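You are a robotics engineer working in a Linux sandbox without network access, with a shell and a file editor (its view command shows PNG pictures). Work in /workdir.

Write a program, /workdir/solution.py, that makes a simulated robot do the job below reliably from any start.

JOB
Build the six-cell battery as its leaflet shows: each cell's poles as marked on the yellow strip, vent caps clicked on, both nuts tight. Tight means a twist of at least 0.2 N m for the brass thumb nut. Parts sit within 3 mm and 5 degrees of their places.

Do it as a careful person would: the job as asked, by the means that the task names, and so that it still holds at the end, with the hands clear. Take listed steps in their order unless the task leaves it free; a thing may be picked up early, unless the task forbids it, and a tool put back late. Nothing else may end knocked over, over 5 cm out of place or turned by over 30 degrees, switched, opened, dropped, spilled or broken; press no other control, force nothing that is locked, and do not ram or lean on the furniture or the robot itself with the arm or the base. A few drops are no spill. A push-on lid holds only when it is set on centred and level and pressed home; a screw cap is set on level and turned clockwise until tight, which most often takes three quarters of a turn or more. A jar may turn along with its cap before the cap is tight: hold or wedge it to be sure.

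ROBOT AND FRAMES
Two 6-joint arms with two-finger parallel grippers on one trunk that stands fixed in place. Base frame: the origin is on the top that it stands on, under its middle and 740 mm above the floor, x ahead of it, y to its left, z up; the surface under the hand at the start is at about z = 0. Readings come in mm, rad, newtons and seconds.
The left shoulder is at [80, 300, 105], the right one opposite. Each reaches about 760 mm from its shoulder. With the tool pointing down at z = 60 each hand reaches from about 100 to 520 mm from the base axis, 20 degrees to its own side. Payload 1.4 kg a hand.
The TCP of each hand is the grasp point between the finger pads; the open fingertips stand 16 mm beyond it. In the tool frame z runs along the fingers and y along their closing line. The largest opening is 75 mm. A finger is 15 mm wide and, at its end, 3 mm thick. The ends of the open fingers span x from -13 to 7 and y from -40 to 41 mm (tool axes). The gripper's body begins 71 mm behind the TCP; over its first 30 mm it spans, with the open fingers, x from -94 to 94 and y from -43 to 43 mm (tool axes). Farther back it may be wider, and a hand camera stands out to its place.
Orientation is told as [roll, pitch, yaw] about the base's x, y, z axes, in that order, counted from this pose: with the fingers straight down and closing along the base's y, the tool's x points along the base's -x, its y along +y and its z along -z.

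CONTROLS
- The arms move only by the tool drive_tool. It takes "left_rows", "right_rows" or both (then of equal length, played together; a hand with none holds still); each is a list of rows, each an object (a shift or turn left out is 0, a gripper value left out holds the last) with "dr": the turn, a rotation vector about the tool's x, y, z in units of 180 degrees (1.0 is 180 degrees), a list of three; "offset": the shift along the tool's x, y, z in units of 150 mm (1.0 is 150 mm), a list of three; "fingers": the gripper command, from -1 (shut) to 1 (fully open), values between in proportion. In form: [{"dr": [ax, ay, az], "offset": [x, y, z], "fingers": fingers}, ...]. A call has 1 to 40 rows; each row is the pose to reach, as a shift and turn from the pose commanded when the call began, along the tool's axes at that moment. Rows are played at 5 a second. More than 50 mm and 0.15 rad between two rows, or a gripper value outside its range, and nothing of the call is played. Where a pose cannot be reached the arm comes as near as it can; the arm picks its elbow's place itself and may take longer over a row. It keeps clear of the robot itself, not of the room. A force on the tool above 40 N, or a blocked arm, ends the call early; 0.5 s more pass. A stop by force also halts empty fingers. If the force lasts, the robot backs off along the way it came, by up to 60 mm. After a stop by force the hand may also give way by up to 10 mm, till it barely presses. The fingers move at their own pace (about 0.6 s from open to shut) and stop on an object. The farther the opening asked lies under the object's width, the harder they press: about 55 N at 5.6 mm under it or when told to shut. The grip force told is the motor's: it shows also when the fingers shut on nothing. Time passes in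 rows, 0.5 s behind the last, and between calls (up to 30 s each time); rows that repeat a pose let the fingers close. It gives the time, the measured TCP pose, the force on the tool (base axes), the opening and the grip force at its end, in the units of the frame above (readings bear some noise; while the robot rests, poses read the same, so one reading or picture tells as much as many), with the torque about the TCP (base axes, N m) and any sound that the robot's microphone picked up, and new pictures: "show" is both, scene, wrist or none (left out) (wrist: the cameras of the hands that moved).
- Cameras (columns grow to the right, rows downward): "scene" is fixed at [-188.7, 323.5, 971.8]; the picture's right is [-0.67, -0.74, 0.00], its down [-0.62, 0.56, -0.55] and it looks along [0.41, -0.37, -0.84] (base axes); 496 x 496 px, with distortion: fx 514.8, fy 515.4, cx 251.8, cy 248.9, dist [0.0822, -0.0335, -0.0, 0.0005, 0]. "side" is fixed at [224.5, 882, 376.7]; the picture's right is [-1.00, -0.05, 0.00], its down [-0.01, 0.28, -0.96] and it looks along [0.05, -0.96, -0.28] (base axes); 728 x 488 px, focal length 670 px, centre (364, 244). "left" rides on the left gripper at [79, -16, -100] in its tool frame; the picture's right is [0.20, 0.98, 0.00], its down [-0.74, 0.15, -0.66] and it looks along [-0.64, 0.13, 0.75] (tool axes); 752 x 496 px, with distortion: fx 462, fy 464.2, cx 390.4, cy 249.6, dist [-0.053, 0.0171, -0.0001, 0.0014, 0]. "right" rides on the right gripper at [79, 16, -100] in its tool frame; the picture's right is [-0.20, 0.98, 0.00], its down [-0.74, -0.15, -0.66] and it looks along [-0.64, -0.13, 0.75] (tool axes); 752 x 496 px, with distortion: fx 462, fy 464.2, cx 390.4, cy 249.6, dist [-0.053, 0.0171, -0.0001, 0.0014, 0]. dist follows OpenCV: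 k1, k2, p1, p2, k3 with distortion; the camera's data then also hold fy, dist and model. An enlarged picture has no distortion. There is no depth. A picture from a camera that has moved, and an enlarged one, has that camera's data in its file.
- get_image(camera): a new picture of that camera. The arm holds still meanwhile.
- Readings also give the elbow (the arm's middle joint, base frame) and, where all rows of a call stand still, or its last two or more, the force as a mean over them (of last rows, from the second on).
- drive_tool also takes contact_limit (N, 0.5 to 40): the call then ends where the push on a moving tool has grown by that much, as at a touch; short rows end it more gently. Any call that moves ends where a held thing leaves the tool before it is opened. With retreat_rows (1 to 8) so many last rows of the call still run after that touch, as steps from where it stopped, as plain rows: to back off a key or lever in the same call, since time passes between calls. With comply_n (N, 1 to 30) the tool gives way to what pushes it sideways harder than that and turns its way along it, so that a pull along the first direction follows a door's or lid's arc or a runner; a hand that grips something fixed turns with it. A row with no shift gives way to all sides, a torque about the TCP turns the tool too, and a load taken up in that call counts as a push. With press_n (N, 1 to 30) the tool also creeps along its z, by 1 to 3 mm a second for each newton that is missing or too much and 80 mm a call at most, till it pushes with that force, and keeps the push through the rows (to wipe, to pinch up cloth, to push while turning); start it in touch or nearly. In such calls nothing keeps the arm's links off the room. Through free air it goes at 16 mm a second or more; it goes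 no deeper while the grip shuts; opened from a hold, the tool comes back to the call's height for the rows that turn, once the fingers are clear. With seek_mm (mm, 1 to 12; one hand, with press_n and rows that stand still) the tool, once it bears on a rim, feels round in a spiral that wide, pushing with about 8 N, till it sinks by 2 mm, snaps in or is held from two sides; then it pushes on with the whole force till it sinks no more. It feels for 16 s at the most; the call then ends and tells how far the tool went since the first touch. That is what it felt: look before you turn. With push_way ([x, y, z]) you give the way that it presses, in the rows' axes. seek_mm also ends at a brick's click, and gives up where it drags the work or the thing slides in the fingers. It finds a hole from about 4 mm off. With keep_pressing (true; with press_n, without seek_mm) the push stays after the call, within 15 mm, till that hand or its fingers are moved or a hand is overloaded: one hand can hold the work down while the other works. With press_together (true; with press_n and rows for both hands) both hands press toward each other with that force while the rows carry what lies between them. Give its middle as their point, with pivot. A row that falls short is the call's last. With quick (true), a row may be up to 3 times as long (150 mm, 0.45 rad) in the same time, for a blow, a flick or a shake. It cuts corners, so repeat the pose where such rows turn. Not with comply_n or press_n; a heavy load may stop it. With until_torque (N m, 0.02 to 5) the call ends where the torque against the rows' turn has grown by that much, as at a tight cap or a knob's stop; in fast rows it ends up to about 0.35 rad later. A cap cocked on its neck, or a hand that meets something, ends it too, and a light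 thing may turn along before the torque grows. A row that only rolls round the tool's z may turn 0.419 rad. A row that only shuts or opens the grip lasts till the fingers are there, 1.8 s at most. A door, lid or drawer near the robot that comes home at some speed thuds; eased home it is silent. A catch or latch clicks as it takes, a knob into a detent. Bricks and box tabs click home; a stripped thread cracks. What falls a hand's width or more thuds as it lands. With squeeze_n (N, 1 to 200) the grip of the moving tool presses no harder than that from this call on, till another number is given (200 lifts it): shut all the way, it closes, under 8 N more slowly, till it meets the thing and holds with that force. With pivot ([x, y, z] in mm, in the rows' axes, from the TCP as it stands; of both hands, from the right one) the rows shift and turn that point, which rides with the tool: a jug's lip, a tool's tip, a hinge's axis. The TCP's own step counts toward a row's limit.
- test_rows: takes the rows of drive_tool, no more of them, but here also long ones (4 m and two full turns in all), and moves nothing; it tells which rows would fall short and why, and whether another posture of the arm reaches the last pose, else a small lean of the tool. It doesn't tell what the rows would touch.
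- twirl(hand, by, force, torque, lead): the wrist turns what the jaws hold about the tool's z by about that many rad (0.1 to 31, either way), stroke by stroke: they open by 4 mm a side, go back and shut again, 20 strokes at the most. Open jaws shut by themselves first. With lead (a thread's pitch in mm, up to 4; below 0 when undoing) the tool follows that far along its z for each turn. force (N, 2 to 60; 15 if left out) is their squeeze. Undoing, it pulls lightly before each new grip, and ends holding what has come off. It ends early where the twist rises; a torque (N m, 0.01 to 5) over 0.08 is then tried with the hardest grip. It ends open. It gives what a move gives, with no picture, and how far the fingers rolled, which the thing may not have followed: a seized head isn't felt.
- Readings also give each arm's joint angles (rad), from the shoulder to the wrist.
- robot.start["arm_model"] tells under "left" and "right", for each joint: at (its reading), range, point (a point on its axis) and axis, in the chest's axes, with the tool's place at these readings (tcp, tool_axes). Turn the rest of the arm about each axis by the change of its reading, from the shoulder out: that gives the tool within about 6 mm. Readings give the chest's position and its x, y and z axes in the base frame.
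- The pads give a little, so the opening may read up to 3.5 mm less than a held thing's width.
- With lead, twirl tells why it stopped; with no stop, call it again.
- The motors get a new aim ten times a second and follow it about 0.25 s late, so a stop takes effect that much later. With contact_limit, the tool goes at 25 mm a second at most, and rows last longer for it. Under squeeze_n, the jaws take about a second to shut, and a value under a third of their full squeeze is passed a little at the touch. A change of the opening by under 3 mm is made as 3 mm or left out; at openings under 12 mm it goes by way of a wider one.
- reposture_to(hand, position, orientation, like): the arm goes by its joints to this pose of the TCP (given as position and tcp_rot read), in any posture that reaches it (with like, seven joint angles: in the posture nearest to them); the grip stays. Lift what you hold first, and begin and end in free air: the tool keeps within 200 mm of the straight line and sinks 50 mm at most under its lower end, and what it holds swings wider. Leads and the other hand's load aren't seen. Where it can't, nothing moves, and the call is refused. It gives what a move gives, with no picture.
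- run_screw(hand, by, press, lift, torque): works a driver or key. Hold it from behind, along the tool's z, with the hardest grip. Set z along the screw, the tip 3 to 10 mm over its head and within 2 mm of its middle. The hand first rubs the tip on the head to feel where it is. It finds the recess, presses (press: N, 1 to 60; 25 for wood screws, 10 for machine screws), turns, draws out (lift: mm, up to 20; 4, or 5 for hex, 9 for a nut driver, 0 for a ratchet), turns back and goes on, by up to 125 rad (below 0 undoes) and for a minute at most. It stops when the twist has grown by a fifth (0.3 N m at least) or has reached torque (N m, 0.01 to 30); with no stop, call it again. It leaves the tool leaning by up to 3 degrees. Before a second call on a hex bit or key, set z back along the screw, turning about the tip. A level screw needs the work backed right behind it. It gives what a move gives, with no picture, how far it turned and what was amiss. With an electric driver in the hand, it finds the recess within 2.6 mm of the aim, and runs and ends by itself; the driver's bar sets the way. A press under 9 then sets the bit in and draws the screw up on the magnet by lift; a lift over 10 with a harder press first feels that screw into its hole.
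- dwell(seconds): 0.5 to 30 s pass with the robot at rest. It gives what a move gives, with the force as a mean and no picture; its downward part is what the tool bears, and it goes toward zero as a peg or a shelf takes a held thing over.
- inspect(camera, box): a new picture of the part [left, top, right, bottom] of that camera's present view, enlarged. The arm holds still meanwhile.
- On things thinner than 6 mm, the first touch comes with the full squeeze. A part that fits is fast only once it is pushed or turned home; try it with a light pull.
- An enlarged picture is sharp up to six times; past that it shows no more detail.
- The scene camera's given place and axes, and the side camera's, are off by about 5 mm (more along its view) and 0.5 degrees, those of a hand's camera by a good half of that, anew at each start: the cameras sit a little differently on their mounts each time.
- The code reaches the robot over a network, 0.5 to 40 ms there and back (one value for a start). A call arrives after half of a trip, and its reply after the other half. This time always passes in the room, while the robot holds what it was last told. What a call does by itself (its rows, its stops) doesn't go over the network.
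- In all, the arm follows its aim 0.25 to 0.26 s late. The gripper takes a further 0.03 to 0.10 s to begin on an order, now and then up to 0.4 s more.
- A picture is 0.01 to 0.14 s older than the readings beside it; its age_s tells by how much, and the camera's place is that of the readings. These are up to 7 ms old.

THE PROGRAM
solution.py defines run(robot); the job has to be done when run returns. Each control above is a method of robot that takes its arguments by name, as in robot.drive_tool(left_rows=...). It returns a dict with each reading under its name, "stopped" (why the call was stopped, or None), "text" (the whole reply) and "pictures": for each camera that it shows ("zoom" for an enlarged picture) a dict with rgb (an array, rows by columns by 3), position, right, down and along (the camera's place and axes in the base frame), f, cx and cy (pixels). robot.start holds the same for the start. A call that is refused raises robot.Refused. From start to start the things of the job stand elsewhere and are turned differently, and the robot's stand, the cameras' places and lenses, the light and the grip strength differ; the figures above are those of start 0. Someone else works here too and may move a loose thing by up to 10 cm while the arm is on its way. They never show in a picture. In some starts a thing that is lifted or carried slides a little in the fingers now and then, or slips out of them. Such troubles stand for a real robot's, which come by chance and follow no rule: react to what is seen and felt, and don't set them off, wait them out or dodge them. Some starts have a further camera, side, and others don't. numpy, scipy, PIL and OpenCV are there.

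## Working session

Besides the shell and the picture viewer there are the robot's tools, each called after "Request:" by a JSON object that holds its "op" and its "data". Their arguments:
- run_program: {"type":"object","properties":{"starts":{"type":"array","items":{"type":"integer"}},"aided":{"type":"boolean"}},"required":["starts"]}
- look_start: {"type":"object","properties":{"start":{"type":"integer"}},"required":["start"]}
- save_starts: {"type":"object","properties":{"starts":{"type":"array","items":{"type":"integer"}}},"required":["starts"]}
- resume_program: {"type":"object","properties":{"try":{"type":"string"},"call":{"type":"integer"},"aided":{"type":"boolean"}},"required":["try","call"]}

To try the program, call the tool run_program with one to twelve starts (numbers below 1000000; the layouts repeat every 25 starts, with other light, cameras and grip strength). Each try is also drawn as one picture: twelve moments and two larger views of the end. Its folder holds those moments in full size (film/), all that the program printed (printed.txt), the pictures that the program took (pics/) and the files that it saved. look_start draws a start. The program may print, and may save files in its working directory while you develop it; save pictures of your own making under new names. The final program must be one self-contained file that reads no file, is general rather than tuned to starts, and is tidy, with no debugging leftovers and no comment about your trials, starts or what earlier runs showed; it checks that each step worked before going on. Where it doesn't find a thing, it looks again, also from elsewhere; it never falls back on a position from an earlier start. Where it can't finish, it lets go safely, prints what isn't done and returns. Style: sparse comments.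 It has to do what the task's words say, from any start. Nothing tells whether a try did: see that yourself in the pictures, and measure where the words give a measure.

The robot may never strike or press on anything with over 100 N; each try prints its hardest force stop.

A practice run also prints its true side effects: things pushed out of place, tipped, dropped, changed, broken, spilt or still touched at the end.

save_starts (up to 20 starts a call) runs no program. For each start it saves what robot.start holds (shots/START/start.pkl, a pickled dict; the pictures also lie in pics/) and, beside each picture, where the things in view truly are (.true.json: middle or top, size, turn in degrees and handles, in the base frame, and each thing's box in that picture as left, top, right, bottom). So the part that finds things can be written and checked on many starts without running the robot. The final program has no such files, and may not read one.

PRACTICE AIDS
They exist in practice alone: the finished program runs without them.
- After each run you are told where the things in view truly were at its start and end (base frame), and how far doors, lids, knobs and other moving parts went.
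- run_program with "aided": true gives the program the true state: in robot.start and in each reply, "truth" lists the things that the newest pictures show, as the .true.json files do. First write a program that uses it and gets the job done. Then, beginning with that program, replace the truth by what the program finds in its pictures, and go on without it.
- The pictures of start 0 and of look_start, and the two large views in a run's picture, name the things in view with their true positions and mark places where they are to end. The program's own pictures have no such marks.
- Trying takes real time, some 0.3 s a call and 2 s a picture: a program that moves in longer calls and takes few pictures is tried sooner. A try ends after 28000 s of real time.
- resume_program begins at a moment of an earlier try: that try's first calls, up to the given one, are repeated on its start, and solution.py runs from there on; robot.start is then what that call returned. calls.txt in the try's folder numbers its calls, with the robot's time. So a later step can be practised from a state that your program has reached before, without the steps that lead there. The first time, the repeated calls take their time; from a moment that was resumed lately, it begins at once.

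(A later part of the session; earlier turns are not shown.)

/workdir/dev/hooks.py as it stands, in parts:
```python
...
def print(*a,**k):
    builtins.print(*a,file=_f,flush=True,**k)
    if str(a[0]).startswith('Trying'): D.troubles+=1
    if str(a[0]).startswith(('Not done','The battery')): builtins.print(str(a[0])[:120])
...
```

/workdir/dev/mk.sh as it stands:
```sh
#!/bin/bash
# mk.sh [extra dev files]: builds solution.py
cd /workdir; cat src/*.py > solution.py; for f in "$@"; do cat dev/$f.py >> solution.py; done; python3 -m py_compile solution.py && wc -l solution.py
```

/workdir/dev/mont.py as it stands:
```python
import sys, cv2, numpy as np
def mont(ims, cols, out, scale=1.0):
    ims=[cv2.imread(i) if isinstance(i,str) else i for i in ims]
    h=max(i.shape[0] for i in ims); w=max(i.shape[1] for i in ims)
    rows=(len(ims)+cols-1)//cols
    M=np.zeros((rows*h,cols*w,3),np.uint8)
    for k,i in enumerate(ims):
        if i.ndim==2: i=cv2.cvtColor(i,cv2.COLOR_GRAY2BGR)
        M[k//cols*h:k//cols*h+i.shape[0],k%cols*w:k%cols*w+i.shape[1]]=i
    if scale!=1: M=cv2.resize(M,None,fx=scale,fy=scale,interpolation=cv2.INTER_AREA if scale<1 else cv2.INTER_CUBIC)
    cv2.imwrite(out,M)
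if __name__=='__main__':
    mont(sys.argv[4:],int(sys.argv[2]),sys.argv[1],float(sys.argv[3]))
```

Request:
{"op": "resume_program", "data": {"try": "050_start270", "call": 316}}

```text
start 270: the program ran to its end; ended at 1275 s after 142 calls; force stops 0; side effects: none; picture: runs/055_start270/film.png
truly, at the start (base frame, mm): blue cell carrier middle [340.0, -102.0, 72.0], turned -87.0 degrees; wet cell middle [364.0, 223.0, 53.0], turned 55.0 degrees; wet cell middle [22.0, 115.0, 53.0], turned -124.0 degrees; wet cell middle [194.0, -82.0, 53.0], turned 155.0 degrees; wet cell middle [196.0, 66.0, 53.0], turned 37.0 degrees; wet cell middle [438.0, 257.0, 53.0], turned 40.0 degrees; wet cell middle [569.0, 211.0, 53.0], turned -99.0 degrees; cell link middle [469.0, -486.0, 12.0], turned 173.0 degrees; cell link middle [178.0, -181.0, 12.0], turned -113.0 degrees; cell link middle [90.0, -450.0, 12.0], turned -144.0 degrees; cell link middle [173.0, -319.0, 12.0], turned 43.0 degrees; cell link middle [447.0, -323.0, 12.0], turned 81.0 degrees; clear cover middle [475.0, -55.0, 20.0], turned -90.0 degrees; vent cap middle [416.0, -137.0, 8.0], turned 99.0 degrees; vent cap middle [386.0, -416.0, 8.0], turned 99.0 degrees; vent cap middle [92.0, -131.0, 8.0], turned -29.0 degrees
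truly, at the end (base frame, mm): blue cell carrier middle [340.0, -102.0, 72.0], turned -87.0 degrees; wet cell middle [337.0, -39.0, 61.0], turned 93.0 degrees; wet cell middle [346.0, -206.0, 61.0], turned 93.0 degrees; wet cell middle [339.0, -81.0, 61.0], turned -87.0 degrees; wet cell middle [343.0, -165.0, 61.0], turned -87.0 degrees; wet cell middle [334.0, 3.0, 61.0], turned -87.0 degrees; wet cell middle [341.0, -123.0, 61.0], turned 93.0 degrees; cell link middle [469.0, -486.0, 12.0], turned 173.0 degrees; cell link middle [186.0, -129.0, 12.0], turned -99.0 degrees; cell link middle [90.0, -450.0, 12.0], turned -144.0 degrees; cell link middle [173.0, -319.0, 12.0], turned 43.0 degrees; cell link middle [447.0, -323.0, 12.0], turned 81.0 degrees; clear cover middle [475.0, -55.0, 20.0], turned -90.0 degrees; vent cap middle [386.0, -416.0, 8.0], turned 99.0 degrees; vent cap middle [92.0, -131.0, 8.0], turned -29.0 degrees; vent cap middle [265.0, -254.0, 8.0], turned -164.0 degrees
[True, True, True] 141 2
```

```bash
cd /workdir && grep -v "found\|look" runs/055_start270/log.txt | cut -c1-220 | head -50; dev/mk.sh; rm -rf bak/src_m; cp -r src bak/src_m
```

```text
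   forget cap [ 322.48 -236.86    0.  ]
  route 30-30 1.1s margin 13
  route 30-30 1.1s margin 13
   forget cell [ 348.38 -213.35    0.05]
   forget cell [ 345.43 -171.32    0.03]
   forget cell [340.96 -86.48   0.07]
   forget cell [ 342.16 -171.19    0.02]
   forget cell [ 344.54 -213.54    0.01]
   forget cell [337.91 -86.15   0.01]
   forget link [ 445.02 -320.57   -0.  ]
ADVANCE 54 t=1066 cpu=402 done 5 things 22
  choose 54-54 0.2s none
  choose 54-54 2.0s cost 35.5 left cell at [ 151. -203.] -> [('a free spot', 230.0, 52.0, 90)]
  choose 54-54 0.1s none
  hold 63-63 0.0s w 52.1 q [-1.3   0.57  1.6   0.29 -0.52 -0.54]
  take 54-69 1.3s w 68.0 in hand [ 167.08 -171.32   15.92] [-0.44 -0.9   0.  ]
ADVANCE 69 t=1120 cpu=405 done 5 things 22
  choose 69-69 5.1s cost -1.2 right cell at [ 167. -171.] -> [('a free spot', 195.0, 6.0, 90)]
   forget cap [ 265.38 -262.27    7.85]
  hold 76-76 0.0s w 51.7 q [ 0.96  0.06  2.28  1.07 -0.03  0.16]
  take 69-78 2.0s w 51.7 in hand [-19.61  -0.01   0.42] [ 0.97 -0.    0.26]
  check 86-88 0.6s a free spot off [ 1.32 -1.12  0.38  0.01] rel [ 0.02 -1.32 -1.12]
ADVANCE 88 t=1158 cpu=414 done 5 things 22
  choose 88-88 7.0s cost -9.8 right cell at [193.   7.] -> [('a free spot', 220.0, 0.0, 0)]
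Trying again: the cell is not under the hand
RECOVER 92 1175.9 [('right', array([218., -38.,  61.]), 73.7)]
ADVANCE 94 t=1178 cpu=424 done 5 things 22
  choose 94-94 9.1s cost -8.4 right cell at [194.   7.] -> [('a free spot', 220.0, -40.0, 0)]
Trying again: the cell is not under the hand
RECOVER 98 1196.4 [('right', array([218., -38.,  60.]), 73.7)]
ADVANCE 100 t=1199 cpu=435 done 5 things 22
  choose 100-100 9.9s cost -6.1 right cell at [194.   7.] -> [('a free spot', 211.0, -1.0, 10)]
  hold 107-107 0.0s w 51.7 q [0.81 0.07 2.18 0.73 0.49 1.24]
  take 100-109 1.8s w 51.7 in hand [-67.4   -0.27  44.17] [ 0.88  0.   -0.48]
  check 117-119 0.6s a free spot off [ 1.25 -2.75 10.01  0.22] rel [-0.95  0.81 -2.75]
ADVANCE 119 t=1238 cpu=448 done 5 things 22
  choose 119-119 0.2s cost 6.8 right cell at [209.  -1.] -> ['cell 4']
  hold 125-125 0.0s w 51.7 q [ 1.12  0.2   1.74  1.05 -0.22 -0.96]
  take 119-127 1.9s w 51.7 in hand [20.63 -0.59 83.55] [-0.27  0.01 -0.96]
  insert 131-136 0.7s cell 4 True off [ 0.63 -0.17  0.2   0.04] rel [-0.01 -0.63 -0.17] F [ 2.8 -0.2  0.7] q [0.55 0.19 1.72 1.1  0.25 1.08]
  check 139-141 0.4s cell 4 off [ 0.74 -0.71  0.11  0.14] rel [-0.67  0.33 -0.71]
2550 solution.py
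```

Request:
{"op": "run_program", "data": {"starts": [292,295,282,276,284,290]}}

```text
start 292: the program ran to its end; ended at 1903 s after 1103 calls; force stops 0; side effects: none; picture: runs/056_start292/film.png
truly, at the start (base frame, mm): blue cell carrier middle [250.0, -32.0, 72.0], turned -177.0 degrees; wet cell middle [125.0, -177.0, 53.0], turned -89.0 degrees; wet cell middle [339.0, 181.0, 53.0], turned -64.0 degrees; wet cell middle [268.0, 88.0, 53.0], turned -21.0 degrees; wet cell middle [52.0, 94.0, 53.0], turned -26.0 degrees; wet cell middle [302.0, -227.0, 53.0], turned 174.0 degrees; wet cell middle [481.0, 163.0, 53.0], turned 77.0 degrees; cell link middle [132.0, -561.0, 12.0], turned -174.0 degrees; cell link middle [420.0, -445.0, 12.0], turned -108.0 degrees; cell link middle [330.0, -129.0, 12.0], turned -106.0 degrees; cell link middle [307.0, -459.0, 12.0], turned -162.0 degrees; cell link middle [206.0, -247.0, 12.0], turned -78.0 degrees; clear cover middle [468.0, -43.0, 20.0], turned 90.0 degrees; vent cap middle [466.0, -482.0, 8.0], turned -56.0 degrees; vent cap middle [396.0, -324.0, 8.0], turned 43.0 degrees; vent cap middle [422.0, -536.0, 8.0], turned -67.0 degrees
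truly, at the end (base frame, mm): blue cell carrier middle [250.0, -32.0, 72.0], turned -177.0 degrees; wet cell middle [313.0, -28.0, 61.0], turned 3.0 degrees; wet cell middle [187.0, -35.0, 60.0], turned -176.0 degrees; wet cell middle [145.0, -38.0, 60.0], turned 3.0 degrees; wet cell middle [355.0, -26.0, 61.0], turned -177.0 degrees; wet cell middle [271.0, -31.0, 61.0], turned -176.0 degrees; wet cell middle [229.0, -33.0, 60.0], turned 3.0 degrees; cell link middle [290.0, -12.0, 112.0], turned 4.0 degrees; cell link middle [334.0, -45.0, 113.0], turned -177.0 degrees; cell link middle [167.0, -54.0, 112.0], turned -177.0 degrees; clear cover middle [249.0, -33.0, 144.0], turned -177.0 degrees; vent cap middle [355.0, -26.0, 106.0], turned -29.0 degrees; brass thumb nut middle [393.0, -24.0, 138.0], turned -33.0 degrees; brass thumb nut middle [107.0, -40.0, 137.0], turned 113.0 degrees; black patch lead middle [245.0, 383.0, 3.0]; black banana plug middle [391.0, 305.0, 7.0], turned 90.0 degrees
Trying again: the right arm fell short of its aim
Trying again: the link does not lie as it did
Trying again: the place of thumb nut 2 is not where it was
Trying again: the place of thumb nut 2 is not where it was
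Trying again: the place of thumb nut 2 is not where it was
Trying again: the place of thumb nut 2 is not where it was
Trying again: the place of thumb nut 2 is not where it was
Trying again: the place of thumb nut 2 is not where it was
Trying again: the place of thumb nut 2 is not where it was
Trying again: the place of thumb nut 2 is not where it was
Trying again: the place of thumb nut 2 is not where it was
The battery is built.

start 295: the program ran to its end; ended at 1634 s after 927 calls; force stops 0; side effects: none; picture: runs/056_start295/film.png
truly, at the start (base frame, mm): blue cell carrier middle [340.0, -102.0, 72.0], turned -87.0 degrees; wet cell middle [364.0, 223.0, 53.0], turned 55.0 degrees; wet cell middle [22.0, 115.0, 53.0], turned -124.0 degrees; wet cell middle [194.0, -82.0, 53.0], turned 155.0 degrees; wet cell middle [196.0, 66.0, 53.0], turned 37.0 degrees; wet cell middle [438.0, 257.0, 53.0], turned 40.0 degrees; wet cell middle [569.0, 211.0, 53.0], turned -99.0 degrees; cell link middle [469.0, -486.0, 12.0], turned 173.0 degrees; cell link middle [178.0, -181.0, 12.0], turned -113.0 degrees; cell link middle [90.0, -450.0, 12.0], turned -144.0 degrees; cell link middle [173.0, -319.0, 12.0], turned 43.0 degrees; cell link middle [447.0, -323.0, 12.0], turned 81.0 degrees; clear cover middle [475.0, -55.0, 20.0], turned -90.0 degrees; vent cap middle [416.0, -137.0, 8.0], turned 99.0 degrees; vent cap middle [386.0, -416.0, 8.0], turned 99.0 degrees; vent cap middle [92.0, -131.0, 8.0], turned -29.0 degrees
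truly, at the end (base frame, mm): blue cell carrier middle [340.0, -102.0, 72.0], turned -87.0 degrees; wet cell middle [337.0, -39.0, 61.0], turned 93.0 degrees; wet cell middle [345.0, -206.0, 60.0], turned 93.0 degrees; wet cell middle [339.0, -81.0, 61.0], turned -87.0 degrees; wet cell middle [343.0, -165.0, 60.0], turned -87.0 degrees; wet cell middle [334.0, 3.0, 61.0], turned -87.0 degrees; wet cell middle [342.0, -123.0, 60.0], turned 93.0 degrees; cell link middle [325.0, -146.0, 112.0], turned -88.0 degrees; cell link middle [358.0, -102.0, 112.0], turned 94.0 degrees; cell link middle [320.0, -60.0, 113.0], turned 93.0 degrees; cell link middle [362.0, -185.0, 112.0], turned 93.0 degrees; cell link middle [352.0, -17.0, 113.0], turned 93.0 degrees; clear cover middle [341.0, -102.0, 144.0], turned -87.0 degrees; vent cap middle [334.0, 3.0, 106.0], turned -17.0 degrees; vent cap middle [342.0, -123.0, 106.0], turned 96.0 degrees; vent cap middle [339.0, -81.0, 106.0], turned -25.0 degrees
The battery is built.

start 282: the program ran to its end; ended at 1632 s after 959 calls; force stops 0; side effects: none; picture: runs/056_start282/film.png
truly, at the start (base frame, mm): blue cell carrier middle [321.0, 27.0, 72.0], turned -87.0 degrees; wet cell middle [206.0, 60.0, 53.0], turned -87.0 degrees; wet cell middle [485.0, 324.0, 53.0], turned 160.0 degrees; wet cell middle [400.0, 241.0, 53.0], turned -4.0 degrees; wet cell middle [218.0, 250.0, 53.0], turned 168.0 degrees; wet cell middle [214.0, 461.0, 53.0], turned 89.0 degrees; wet cell middle [514.0, 420.0, 53.0], turned 62.0 degrees; cell link middle [281.0, -242.0, 12.0], turned -80.0 degrees; cell link middle [97.0, -104.0, 12.0], turned 33.0 degrees; cell link middle [402.0, -179.0,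 12.0], turned 117.0 degrees; cell link middle [475.0, -209.0, 12.0], turned 147.0 degrees; cell link middle [267.0, -343.0, 12.0], turned 171.0 degrees; clear cover middle [477.0, 112.0, 20.0], turned -86.0 degrees; vent cap middle [226.0, 14.0, 8.0], turned -51.0 degrees; vent cap middle [589.0, -277.0, 8.0], turned -7.0 degrees; vent cap middle [340.0, -190.0, 8.0], turned -123.0 degrees
truly, at the end (base frame, mm): blue cell carrier middle [321.0, 27.0, 72.0], turned -87.0 degrees; wet cell middle [324.0, -36.0, 60.0], turned -87.0 degrees; wet cell middle [318.0, 90.0, 60.0], turned 93.0 degrees; wet cell middle [320.0, 48.0, 60.0], turned -87.0 degrees; wet cell middle [322.0, 7.0, 60.0], turned 93.0 degrees; wet cell middle [315.0, 132.0, 61.0], turned -87.0 degrees; wet cell middle [326.0, -78.0, 60.0], turned 93.0 degrees; cell link middle [334.0, 113.0, 113.0], turned -87.0 degrees; cell link middle [302.0, 69.0, 112.0], turned 93.0 degrees; cell link middle [338.0, 29.0, 112.0], turned 93.0 degrees; cell link middle [343.0, -55.0, 112.0], turned -87.0 degrees; cell link middle [306.0, -15.0, 112.0], turned -87.0 degrees; clear cover middle [321.0, 27.0, 144.0], turned -87.0 degrees; vent cap middle [326.0, -78.0, 106.0], turned 0.0 degrees; vent cap middle [318.0, 90.0, 106.0], turned -57.0 degrees; vent cap middle [324.0, -36.0, 106.0], turned -143.0 degrees
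Trying again: the left arm was stopped: stopped in row 5 (left hand): the held thing left the tool; the commanded pose is now the measured one
The battery is built.

start 276: the program ran to its end; ended at 1691 s after 1032 calls; force stops 0; side effects: none; picture: runs/056_start276/film.png
truly, at the start (base frame, mm): blue cell carrier middle [345.0, -173.0, 72.0], turned -90.0 degrees; wet cell middle [222.0, -9.0, 53.0], turned -160.0 degrees; wet cell middle [150.0, -108.0, 53.0], turned -32.0 degrees; wet cell middle [329.0, 51.0, 53.0], turned 160.0 degrees; wet cell middle [366.0, 236.0, 53.0], turned -53.0 degrees; wet cell middle [537.0, 120.0, 53.0], turned 100.0 degrees; wet cell middle [454.0, 46.0, 53.0], turned -135.0 degrees; cell link middle [242.0, -274.0, 12.0], turned -96.0 degrees; cell link middle [224.0, -369.0, 12.0], turned -140.0 degrees; cell link middle [194.0, -489.0, 12.0], turned 94.0 degrees; cell link middle [118.0, -536.0, 12.0], turned 76.0 degrees; cell link middle [286.0, -442.0, 12.0], turned -57.0 degrees; clear cover middle [465.0, -186.0, 20.0], turned -104.0 degrees; vent cap middle [192.0, -546.0, 8.0], turned -26.0 degrees; vent cap middle [393.0, -521.0, 8.0], turned -9.0 degrees; vent cap middle [501.0, -519.0, 8.0], turned 84.0 degrees
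truly, at the end (base frame, mm): blue cell carrier middle [345.0, -172.0, 72.0], turned -90.0 degrees; wet cell middle [345.0, -68.0, 61.0], turned -90.0 degrees; wet cell middle [345.0, -235.0, 60.0], turned -90.0 degrees; wet cell middle [345.0, -152.0, 60.0], turned -90.0 degrees; wet cell middle [345.0, -278.0, 60.0], turned 90.0 degrees; wet cell middle [345.0, -110.0, 61.0], turned 90.0 degrees; wet cell middle [345.0, -193.0, 60.0], turned 90.0 degrees; cell link middle [328.0, -214.0, 112.0], turned -89.0 degrees; cell link middle [362.0, -88.0, 113.0], turned -90.0 degrees; cell link middle [327.0, -131.0, 112.0], turned -91.0 degrees; cell link middle [363.0, -257.0, 112.0], turned -90.0 degrees; cell link middle [362.0, -173.0, 112.0], turned 90.0 degrees; clear cover middle [346.0, -174.0, 144.0], turned -90.0 degrees; vent cap middle [345.0, -278.0, 106.0], turned 65.0 degrees; vent cap middle [345.0, -235.0, 106.0], turned -29.0 degrees; vent cap middle [345.0, -152.0, 106.0], turned 113.0 degrees
Trying again: no way to take the cap as it now lies
The battery is built.

start 284: the program ran to its end; ended at 1485 s after 905 calls; force stops 0; side effects: none; picture: runs/056_start284/film.png
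truly, at the start (base frame, mm): blue cell carrier middle [360.0, -271.0, 72.0], turned 84.0 degrees; wet cell middle [322.0, 119.0, 53.0], turned 32.0 degrees; wet cell middle [139.0, -164.0, 53.0], turned -56.0 degrees; wet cell middle [269.0, 5.0, 53.0], turned -105.0 degrees; wet cell middle [186.0, 116.0, 53.0], turned 157.0 degrees; wet cell middle [513.0, 8.0, 53.0], turned -127.0 degrees; wet cell middle [419.0, -56.0, 53.0], turned 91.0 degrees; cell link middle [230.0, -537.0, 12.0], turned -69.0 degrees; cell link middle [295.0, -487.0, 12.0], turned -21.0 degrees; cell link middle [448.0, -686.0, 12.0], turned -100.0 degrees; cell link middle [356.0, -537.0, 12.0], turned -180.0 degrees; cell link middle [458.0, -494.0, 12.0], turned 129.0 degrees; clear cover middle [471.0, -280.0, 20.0], turned -90.0 degrees; vent cap middle [214.0, -431.0, 8.0], turned -39.0 degrees; vent cap middle [273.0, -535.0, 8.0], turned -103.0 degrees; vent cap middle [378.0, -665.0, 8.0], turned 22.0 degrees
truly, at the end (base frame, mm): blue cell carrier middle [360.0, -271.0, 72.0], turned 84.0 degrees; wet cell middle [353.0, -333.0, 60.0], turned -97.0 degrees; wet cell middle [371.0, -166.0, 60.0], turned -96.0 degrees; wet cell middle [348.0, -375.0, 61.0], turned 83.0 degrees; wet cell middle [367.0, -208.0, 60.0], turned 83.0 degrees; wet cell middle [362.0, -250.0, 60.0], turned -96.0 degrees; wet cell middle [357.0, -292.0, 60.0], turned 83.0 degrees; cell link middle [351.0, -185.0, 112.0], turned 84.0 degrees; cell link middle [343.0, -270.0, 112.0], turned -96.0 degrees; cell link middle [373.0, -314.0, 112.0], turned 84.0 degrees; cell link middle [333.0, -353.0, 112.0], turned 83.0 degrees; cell link middle [382.0, -230.0, 112.0], turned -96.0 degrees; clear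 cover middle [361.0, -270.0, 144.0], turned -96.0 degrees; vent cap middle [362.0, -250.0, 106.0], turned 45.0 degrees; vent cap middle [353.0, -333.0, 106.0], turned -99.0 degrees; vent cap middle [348.0, -375.0, 106.0], turned 107.0 degrees
The battery is built.

start 290: the program ran to its end; ended at 1553 s after 929 calls; force stops 0; side effects: none; picture: runs/056_start290/film.png
truly, at the start (base frame, mm): blue cell carrier middle [351.0, 91.0, 72.0], turned -93.0 degrees; wet cell middle [408.0, 318.0, 53.0], turned -103.0 degrees; wet cell middle [296.0, 300.0, 53.0], turned -31.0 degrees; wet cell middle [85.0, 66.0, 53.0], turned 149.0 degrees; wet cell middle [591.0, 385.0, 53.0], turned 156.0 degrees; wet cell middle [236.0, 210.0, 53.0], turned 118.0 degrees; wet cell middle [506.0, 373.0, 53.0], turned -109.0 degrees; cell link middle [582.0, -340.0, 12.0], turned 74.0 degrees; cell link middle [201.0, -130.0, 12.0], turned -96.0 degrees; cell link middle [146.0, -17.0, 12.0], turned -168.0 degrees; cell link middle [311.0, -304.0, 12.0], turned 67.0 degrees; cell link middle [236.0, -9.0, 12.0], turned -171.0 degrees; clear cover middle [466.0, 47.0, 20.0], turned 87.0 degrees; vent cap middle [499.0, -228.0, 8.0], turned -133.0 degrees; vent cap middle [192.0, -262.0, 8.0], turned 99.0 degrees; vent cap middle [284.0, -378.0, 8.0], turned 13.0 degrees
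truly, at the end (base frame, mm): blue cell carrier middle [351.0, 91.0, 72.0], turned -93.0 degrees; wet cell middle [351.0, 112.0, 60.0], turned -93.0 degrees; wet cell middle [355.0, 195.0, 61.0], turned -93.0 degrees; wet cell middle [353.0, 154.0, 60.0], turned 87.0 degrees; wet cell middle [349.0, 70.0, 60.0], turned 87.0 degrees; wet cell middle [346.0, -14.0, 60.0], turned 87.0 degrees; wet cell middle [348.0, 28.0, 60.0], turned -92.0 degrees; cell link middle [336.0, 133.0, 112.0], turned 87.0 degrees; cell link middle [368.0, 90.0, 112.0], turned -92.0 degrees; cell link middle [372.0, 174.0, 113.0], turned -93.0 degrees; cell link middle [331.0, 50.0, 112.0], turned 88.0 degrees; cell link middle [364.0, 6.0, 112.0], turned -93.0 degrees; clear cover middle [351.0, 92.0, 144.0], turned 88.0 degrees; vent cap middle [346.0, -14.0, 106.0], turned -168.0 degrees; vent cap middle [355.0, 195.0, 106.0], turned -177.0 degrees; vent cap middle [349.0, 70.0, 106.0], turned 101.0 degrees
The battery is built.
```

```bash
cd /workdir; ls runs/056_start292 runs/056_start292/film; cat dev/pm.py; cat dev/vs.py | head -30; python3 - <<'EOF'
import cv2,numpy as np
im=cv2.imread('/workdir/runs/056_start292/film.png'); print(im.shape)
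EOF
tail -330 runs/056_start292/calls.txt | awk '{printf "%s:%s:%s ", $1,int($2),substr($4,1,3)}'
```

```text
runs/056_start292:
calls.txt
film
film.png
pics
printed.txt
solution.py

runs/056_start292/film:
00_0s.png
01_49s.png
02_98s.png
03_175s.png
04_283s.png
05_443s.png
06_616s.png
07_876s.png
08_1081s.png
09_1336s.png
10_1569s.png
11_1903s.png
import sys,glob,os,cv2,numpy as np
d,t0,t1,cols,w=sys.argv[1],float(sys.argv[2]),float(sys.argv[3]),int(sys.argv[4]),int(sys.argv[5])
d='/workdir/runs/'+d
calls=[l.split() for l in open(d+'/calls.txt') if l.split()[0].isdigit()]
cs=[c for c in calls if c[3] in('get_image','inspect')]
fs=sorted(glob.glob(d+'/pics/*.png'),key=lambda f:int(os.path.basename(f).split('_')[0])); fs=[f for f in fs if not os.path.basename(f).startswith('000')]
print(len(cs),len(fs))
ims=[]
for c,f in list(zip(cs[::-1],fs[::-1]))[::-1]:
    if t0<=float(c[1])<=t1 and (len(sys.argv)<7 or sys.argv[6] in f):
        im=cv2.imread(f); im=cv2.resize(im,(w,w*2//3),interpolation=cv2.INTER_AREA)
        cv2.putText(im,'%s %ss %s'%(c[0],c[1],os.path.basename(f)[:-4]),(3,14),0,.45,(0,255,255),1,cv2.LINE_AA); ims.append(im)
while len(ims)%cols: ims.append(ims[0]*0)
cv2.imwrite('/workdir/dev/m1.png',np.vstack([np.hstack(ims[i:i+cols]) for i in range(0,len(ims),cols)])); print(len(ims))
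import sys,glob,cv2
sys.path.insert(0,'/workdir/dev')
from mont import mont
d=glob.glob('/workdir/runs/'+sys.argv[1])[0]; fs=[]
for a in sys.argv[4:]:
    if '-' in a:
        lo,hi=map(int,a.split('-')); fs+=[f for f in sorted(glob.glob(d+'/v*.jpg')) if lo<=int(f[-8:-4])<=hi]
    else: fs.append(d+'/v%04d.jpg'%int(a))
mont([cv2.imread(f) for f in fs],int(sys.argv[2]),'/workdir/dev/m1.png',float(sys.argv[3]))
(1000, 1280, 3)
774:1368:dri 775:1370:dri 776:1372:dri 777:1373:dri 778:1374:dri 779:1379:dri 780:1379:get 781:1382:dri 782:1388:dri 783:1394:dri 784:1394:get 785:1396:dri 786:1396:get 787:1397:dri 788:1397:get 789:1400:dri 790:1406:dri 791:1406:dri 792:1408:dri 793:1413:dri 794:1413:get 795:1414:dri 796:1416:dri 797:1422:dri 798:1423:dri 799:1424:dri 800:1429:dri 801:1429:get 802:1432:dri 803:1438:dri 804:1439:dri 805:1440:dri 806:1445:dri 807:1445:get 808:1448:dri 809:1454:dri 810:1454:dri 811:1456:dri 812:1461:dri 813:1461:get 814:1464:dri 815:1469:dri 816:1470:dri 817:1471:dri 818:1477:dri 819:1477:get 820:1479:dri 821:1485:dri 822:1486:dri 823:1487:dri 824:1492:dri 825:1492:get 826:1495:dri 827:1501:dri 828:1502:dri 829:1503:dri 830:1508:dri 831:1508:get 832:1511:dri 833:1517:dri 834:1518:dri 835:1519:dri 836:1524:dri 837:1524:get 838:1527:dri 839:1529:dri 840:1532:dri 841:1534:dri 842:1537:dri 843:1539:dri 844:1540:dri 845:1541:dri 846:1546:dri 847:1546:get 848:1549:dri 849:1551:dri 850:1554:dri 851:1556:dri 852:1559:dri 853:1561:dri 854:1562:dri 855:1563:dri 856:1568:dri 857:1568:get 858:1571:dri 859:1574:dri 860:1576:dri 861:1579:dri 862:1581:dri 863:1583:dri 864:1584:dri 865:1585:dri 866:1591:dri 867:1591:get 868:1593:dri 869:1596:dri 870:1598:dri 871:1601:dri 872:1603:dri 873:1606:dri 874:1607:dri 875:1608:dri 876:1613:dri 877:1613:get 878:1616:dri 879:1618:dri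 880:1621:dri 881:1623:dri 882:1626:dri 883:1628:dri 884:1629:dri 885:1630:dri 886:1635:dri 887:1635:get 888:1638:dri 889:1641:dri 890:1643:dri 891:1646:dri 892:1648:dri 893:1651:dri 894:1651:dri 895:1652:dri 896:1658:dri 897:1658:get 898:1660:dri 899:1663:dri 900:1666:dri 901:1668:dri 902:1671:dri 903:1673:dri 904:1674:dri 905:1675:dri 906:1680:dri 907:1680:get 908:1683:dri 909:1685:dri 910:1686:dri 911:1687:dri 912:1688:dri 913:1689:dri 914:1690:dri 915:1691:dri 916:1692:dri 917:1693:dri 918:1694:dri 919:1695:dri 920:1696:dri 921:1697:dri 922:1698:dri 923:1699:dri 924:1700:dri 925:1701:dri 926:1701:dri 927:1702:dri 928:1703:dri 929:1704:dri 930:1705:dri 931:1706:dri 932:1707:dri 933:1709:dri 934:1714:dri 935:1718:dri 936:1718:get 937:1721:dri 938:1721:get 939:1722:dri 940:1722:get 941:1724:dri 942:1725:dri 943:1727:dri 944:1729:dri 945:1730:dri 946:1731:dri 947:1732:dri 948:1733:dri 949:1734:dri 950:1735:dri 951:1736:dri 952:1737:dri 953:1738:dri 954:1739:dri 955:1740:dri 956:1741:dri 957:1742:dri 958:1743:dri 959:1744:dri 960:1745:dri 961:1745:dri 962:1746:dri 963:1747:dri 964:1748:dri 965:1749:dri 966:1750:dri 967:1751:dri 968:1752:dri 969:1753:dri 970:1754:dri 971:1755:dri 972:1756:dri 973:1757:dri 974:1758:dri 975:1759:dri 976:1760:dri 977:1761:dri 978:1762:dri 979:1763:dri 980:1763:dri 981:1764:dri 982:1770:dri 983:1770:get 984:1771:dri 985:1772:dri 986:1773:dri 987:1774:dri 988:1775:dri 989:1776:dri 990:1777:dri 991:1778:dri 992:1779:dri 993:1780:dri 994:1781:dri 995:1782:dri 996:1783:dri 997:1784:dri 998:1785:dri 999:1785:dri 1000:1786:dri 1001:1787:dri 1002:1788:dri 1003:1789:dri 1004:1790:dri 1005:1791:dri 1006:1792:dri 1007:1793:dri 1008:1794:dri 1009:1795:dri 1010:1796:dri 1011:1797:dri 1012:1798:dri 1013:1798:dri 1014:1800:dri 1015:1802:dri 1016:1807:dri 1017:1813:dri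 1018:1813:get 1019:1816:dri 1020:1816:get 1021:1816:ins 1022:1817:dri 1023:1817:get 1024:1817:ins 1025:1821:dri 1026:1821:get 1027:1823:dri 1028:1823:get 1029:1823:ins 1030:1825:dri 1031:1825:get 1032:1825:ins 1033:1829:dri 1034:1829:get 1035:1831:dri 1036:1831:get 1037:1831:ins 1038:1832:dri 1039:1832:get 1040:1833:ins 1041:1837:dri 1042:1837:get 1043:1839:dri 1044:1839:get 1045:1839:ins 1046:1840:dri 1047:1840:get 1048:1841:ins 1049:1844:dri 1050:1845:get 1051:1847:dri 1052:1847:get 1053:1847:ins 1054:1848:dri 1055:1848:get 1056:1849:ins 1057:1853:dri 1058:1853:get 1059:1855:dri 1060:1855:get 1061:1855:ins 1062:1856:dri 1063:1856:get 1064:1857:ins 1065:1861:dri 1066:1861:get 1067:1863:dri 1068:1863:get 1069:1863:ins 1070:1864:dri 1071:1864:get 1072:1865:ins 1073:1868:dri 1074:1868:get 1075:1870:dri 1076:1870:get 1077:1871:ins 1078:1872:dri 1079:1872:get 1080:1872:ins 1081:1876:dri 1082:1876:get 1083:1878:dri 1084:1878:get 1085:1878:ins 1086:1879:dri 1087:1879:get 1088:1880:ins 1089:1883:dri 1090:1883:get 1091:1885:dri 1092:1885:get 1093:1887:dri 1094:1887:get 1095:1888:dri 1096:1889:dri 1097:1890:dri 1098:1891:dri 1099:1892:dri 1100:1894:dri 1101:1900:dri 1102:1901:dri 1103:1902:dri 
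```

View /workdir/runs/056_start292/film.png

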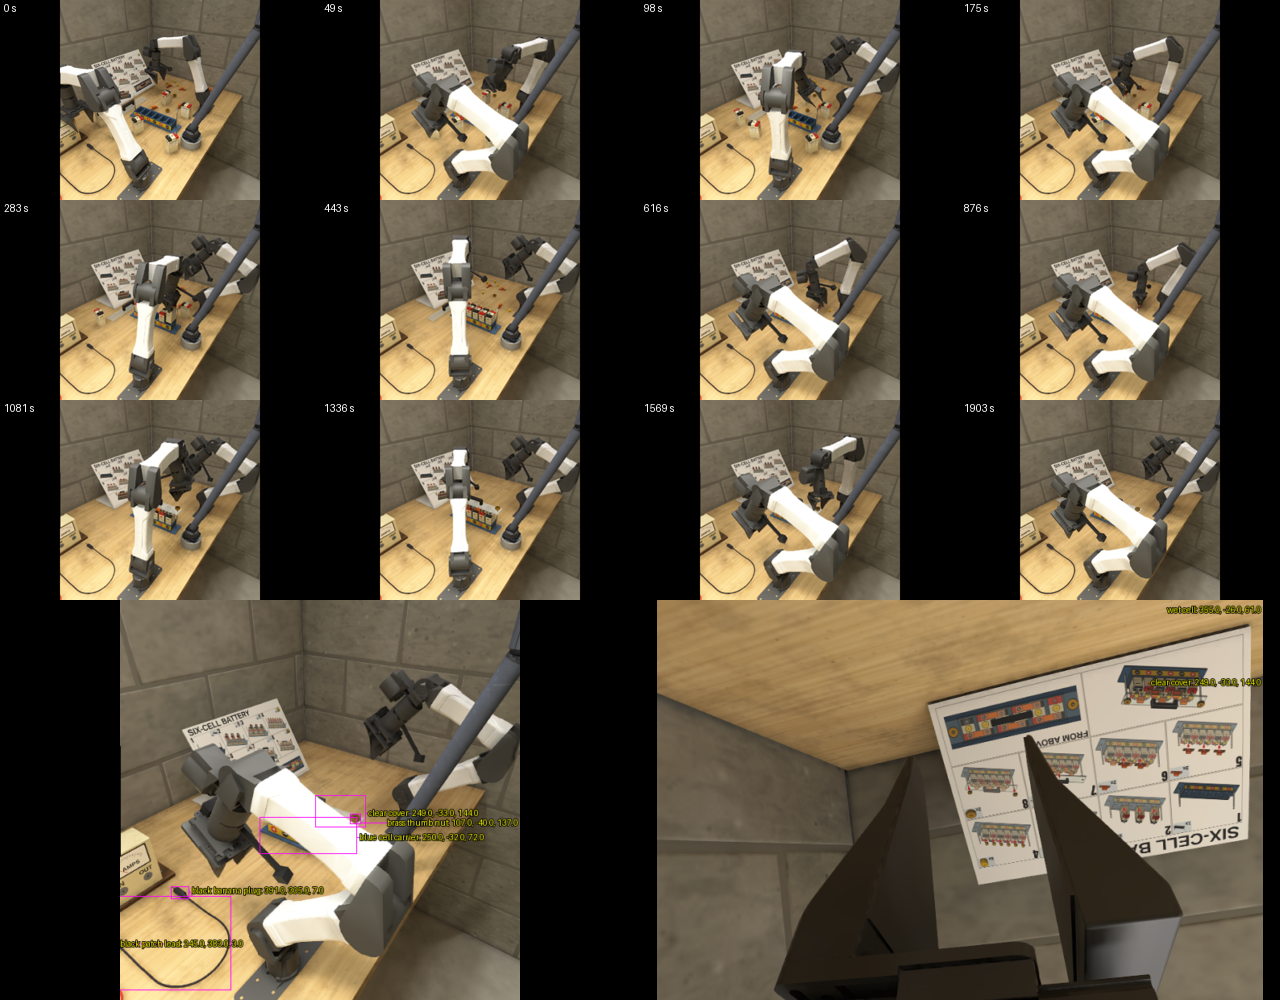

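```bash
cd /workdir && python3 dev/pm.py 056_start292 1812 1827 3 480 && cp dev/m1.png dev/m2.png && python3 dev/pm.py 056_start292 1875 1890 3 480 && cp dev/m1.png dev/m3.png && python3 - <<'EOF'
import cv2,numpy as np,glob,os
ims=[]
for st in (292,295,282,276,284,290):
    d=f'/workdir/runs/056_start{st}'
    fs=sorted(glob.glob(d+'/pics/*.png'),key=lambda f:int(os.path.basename(f).split('_')[0])); fs=[f for f in fs if 'zoom' not in f and 'scene' not in f]
    a=cv2.imread(d+'/film.png')[600:1000,120:520]
    b=cv2.resize(cv2.imread(fs[-3]),(600,400),interpolation=cv2.INTER_AREA)
    im=np.hstack([a,b]); cv2.putText(im,str(st),(5,25),0,.9,(0,255,255),2); ims.append(im)
cv2.imwrite('/workdir/dev/m4.png',np.vstack([np.hstack(ims[i:i+2]) for i in (0,2,4)]))
EOF
```

```text
304 304
12
304 304
9
```

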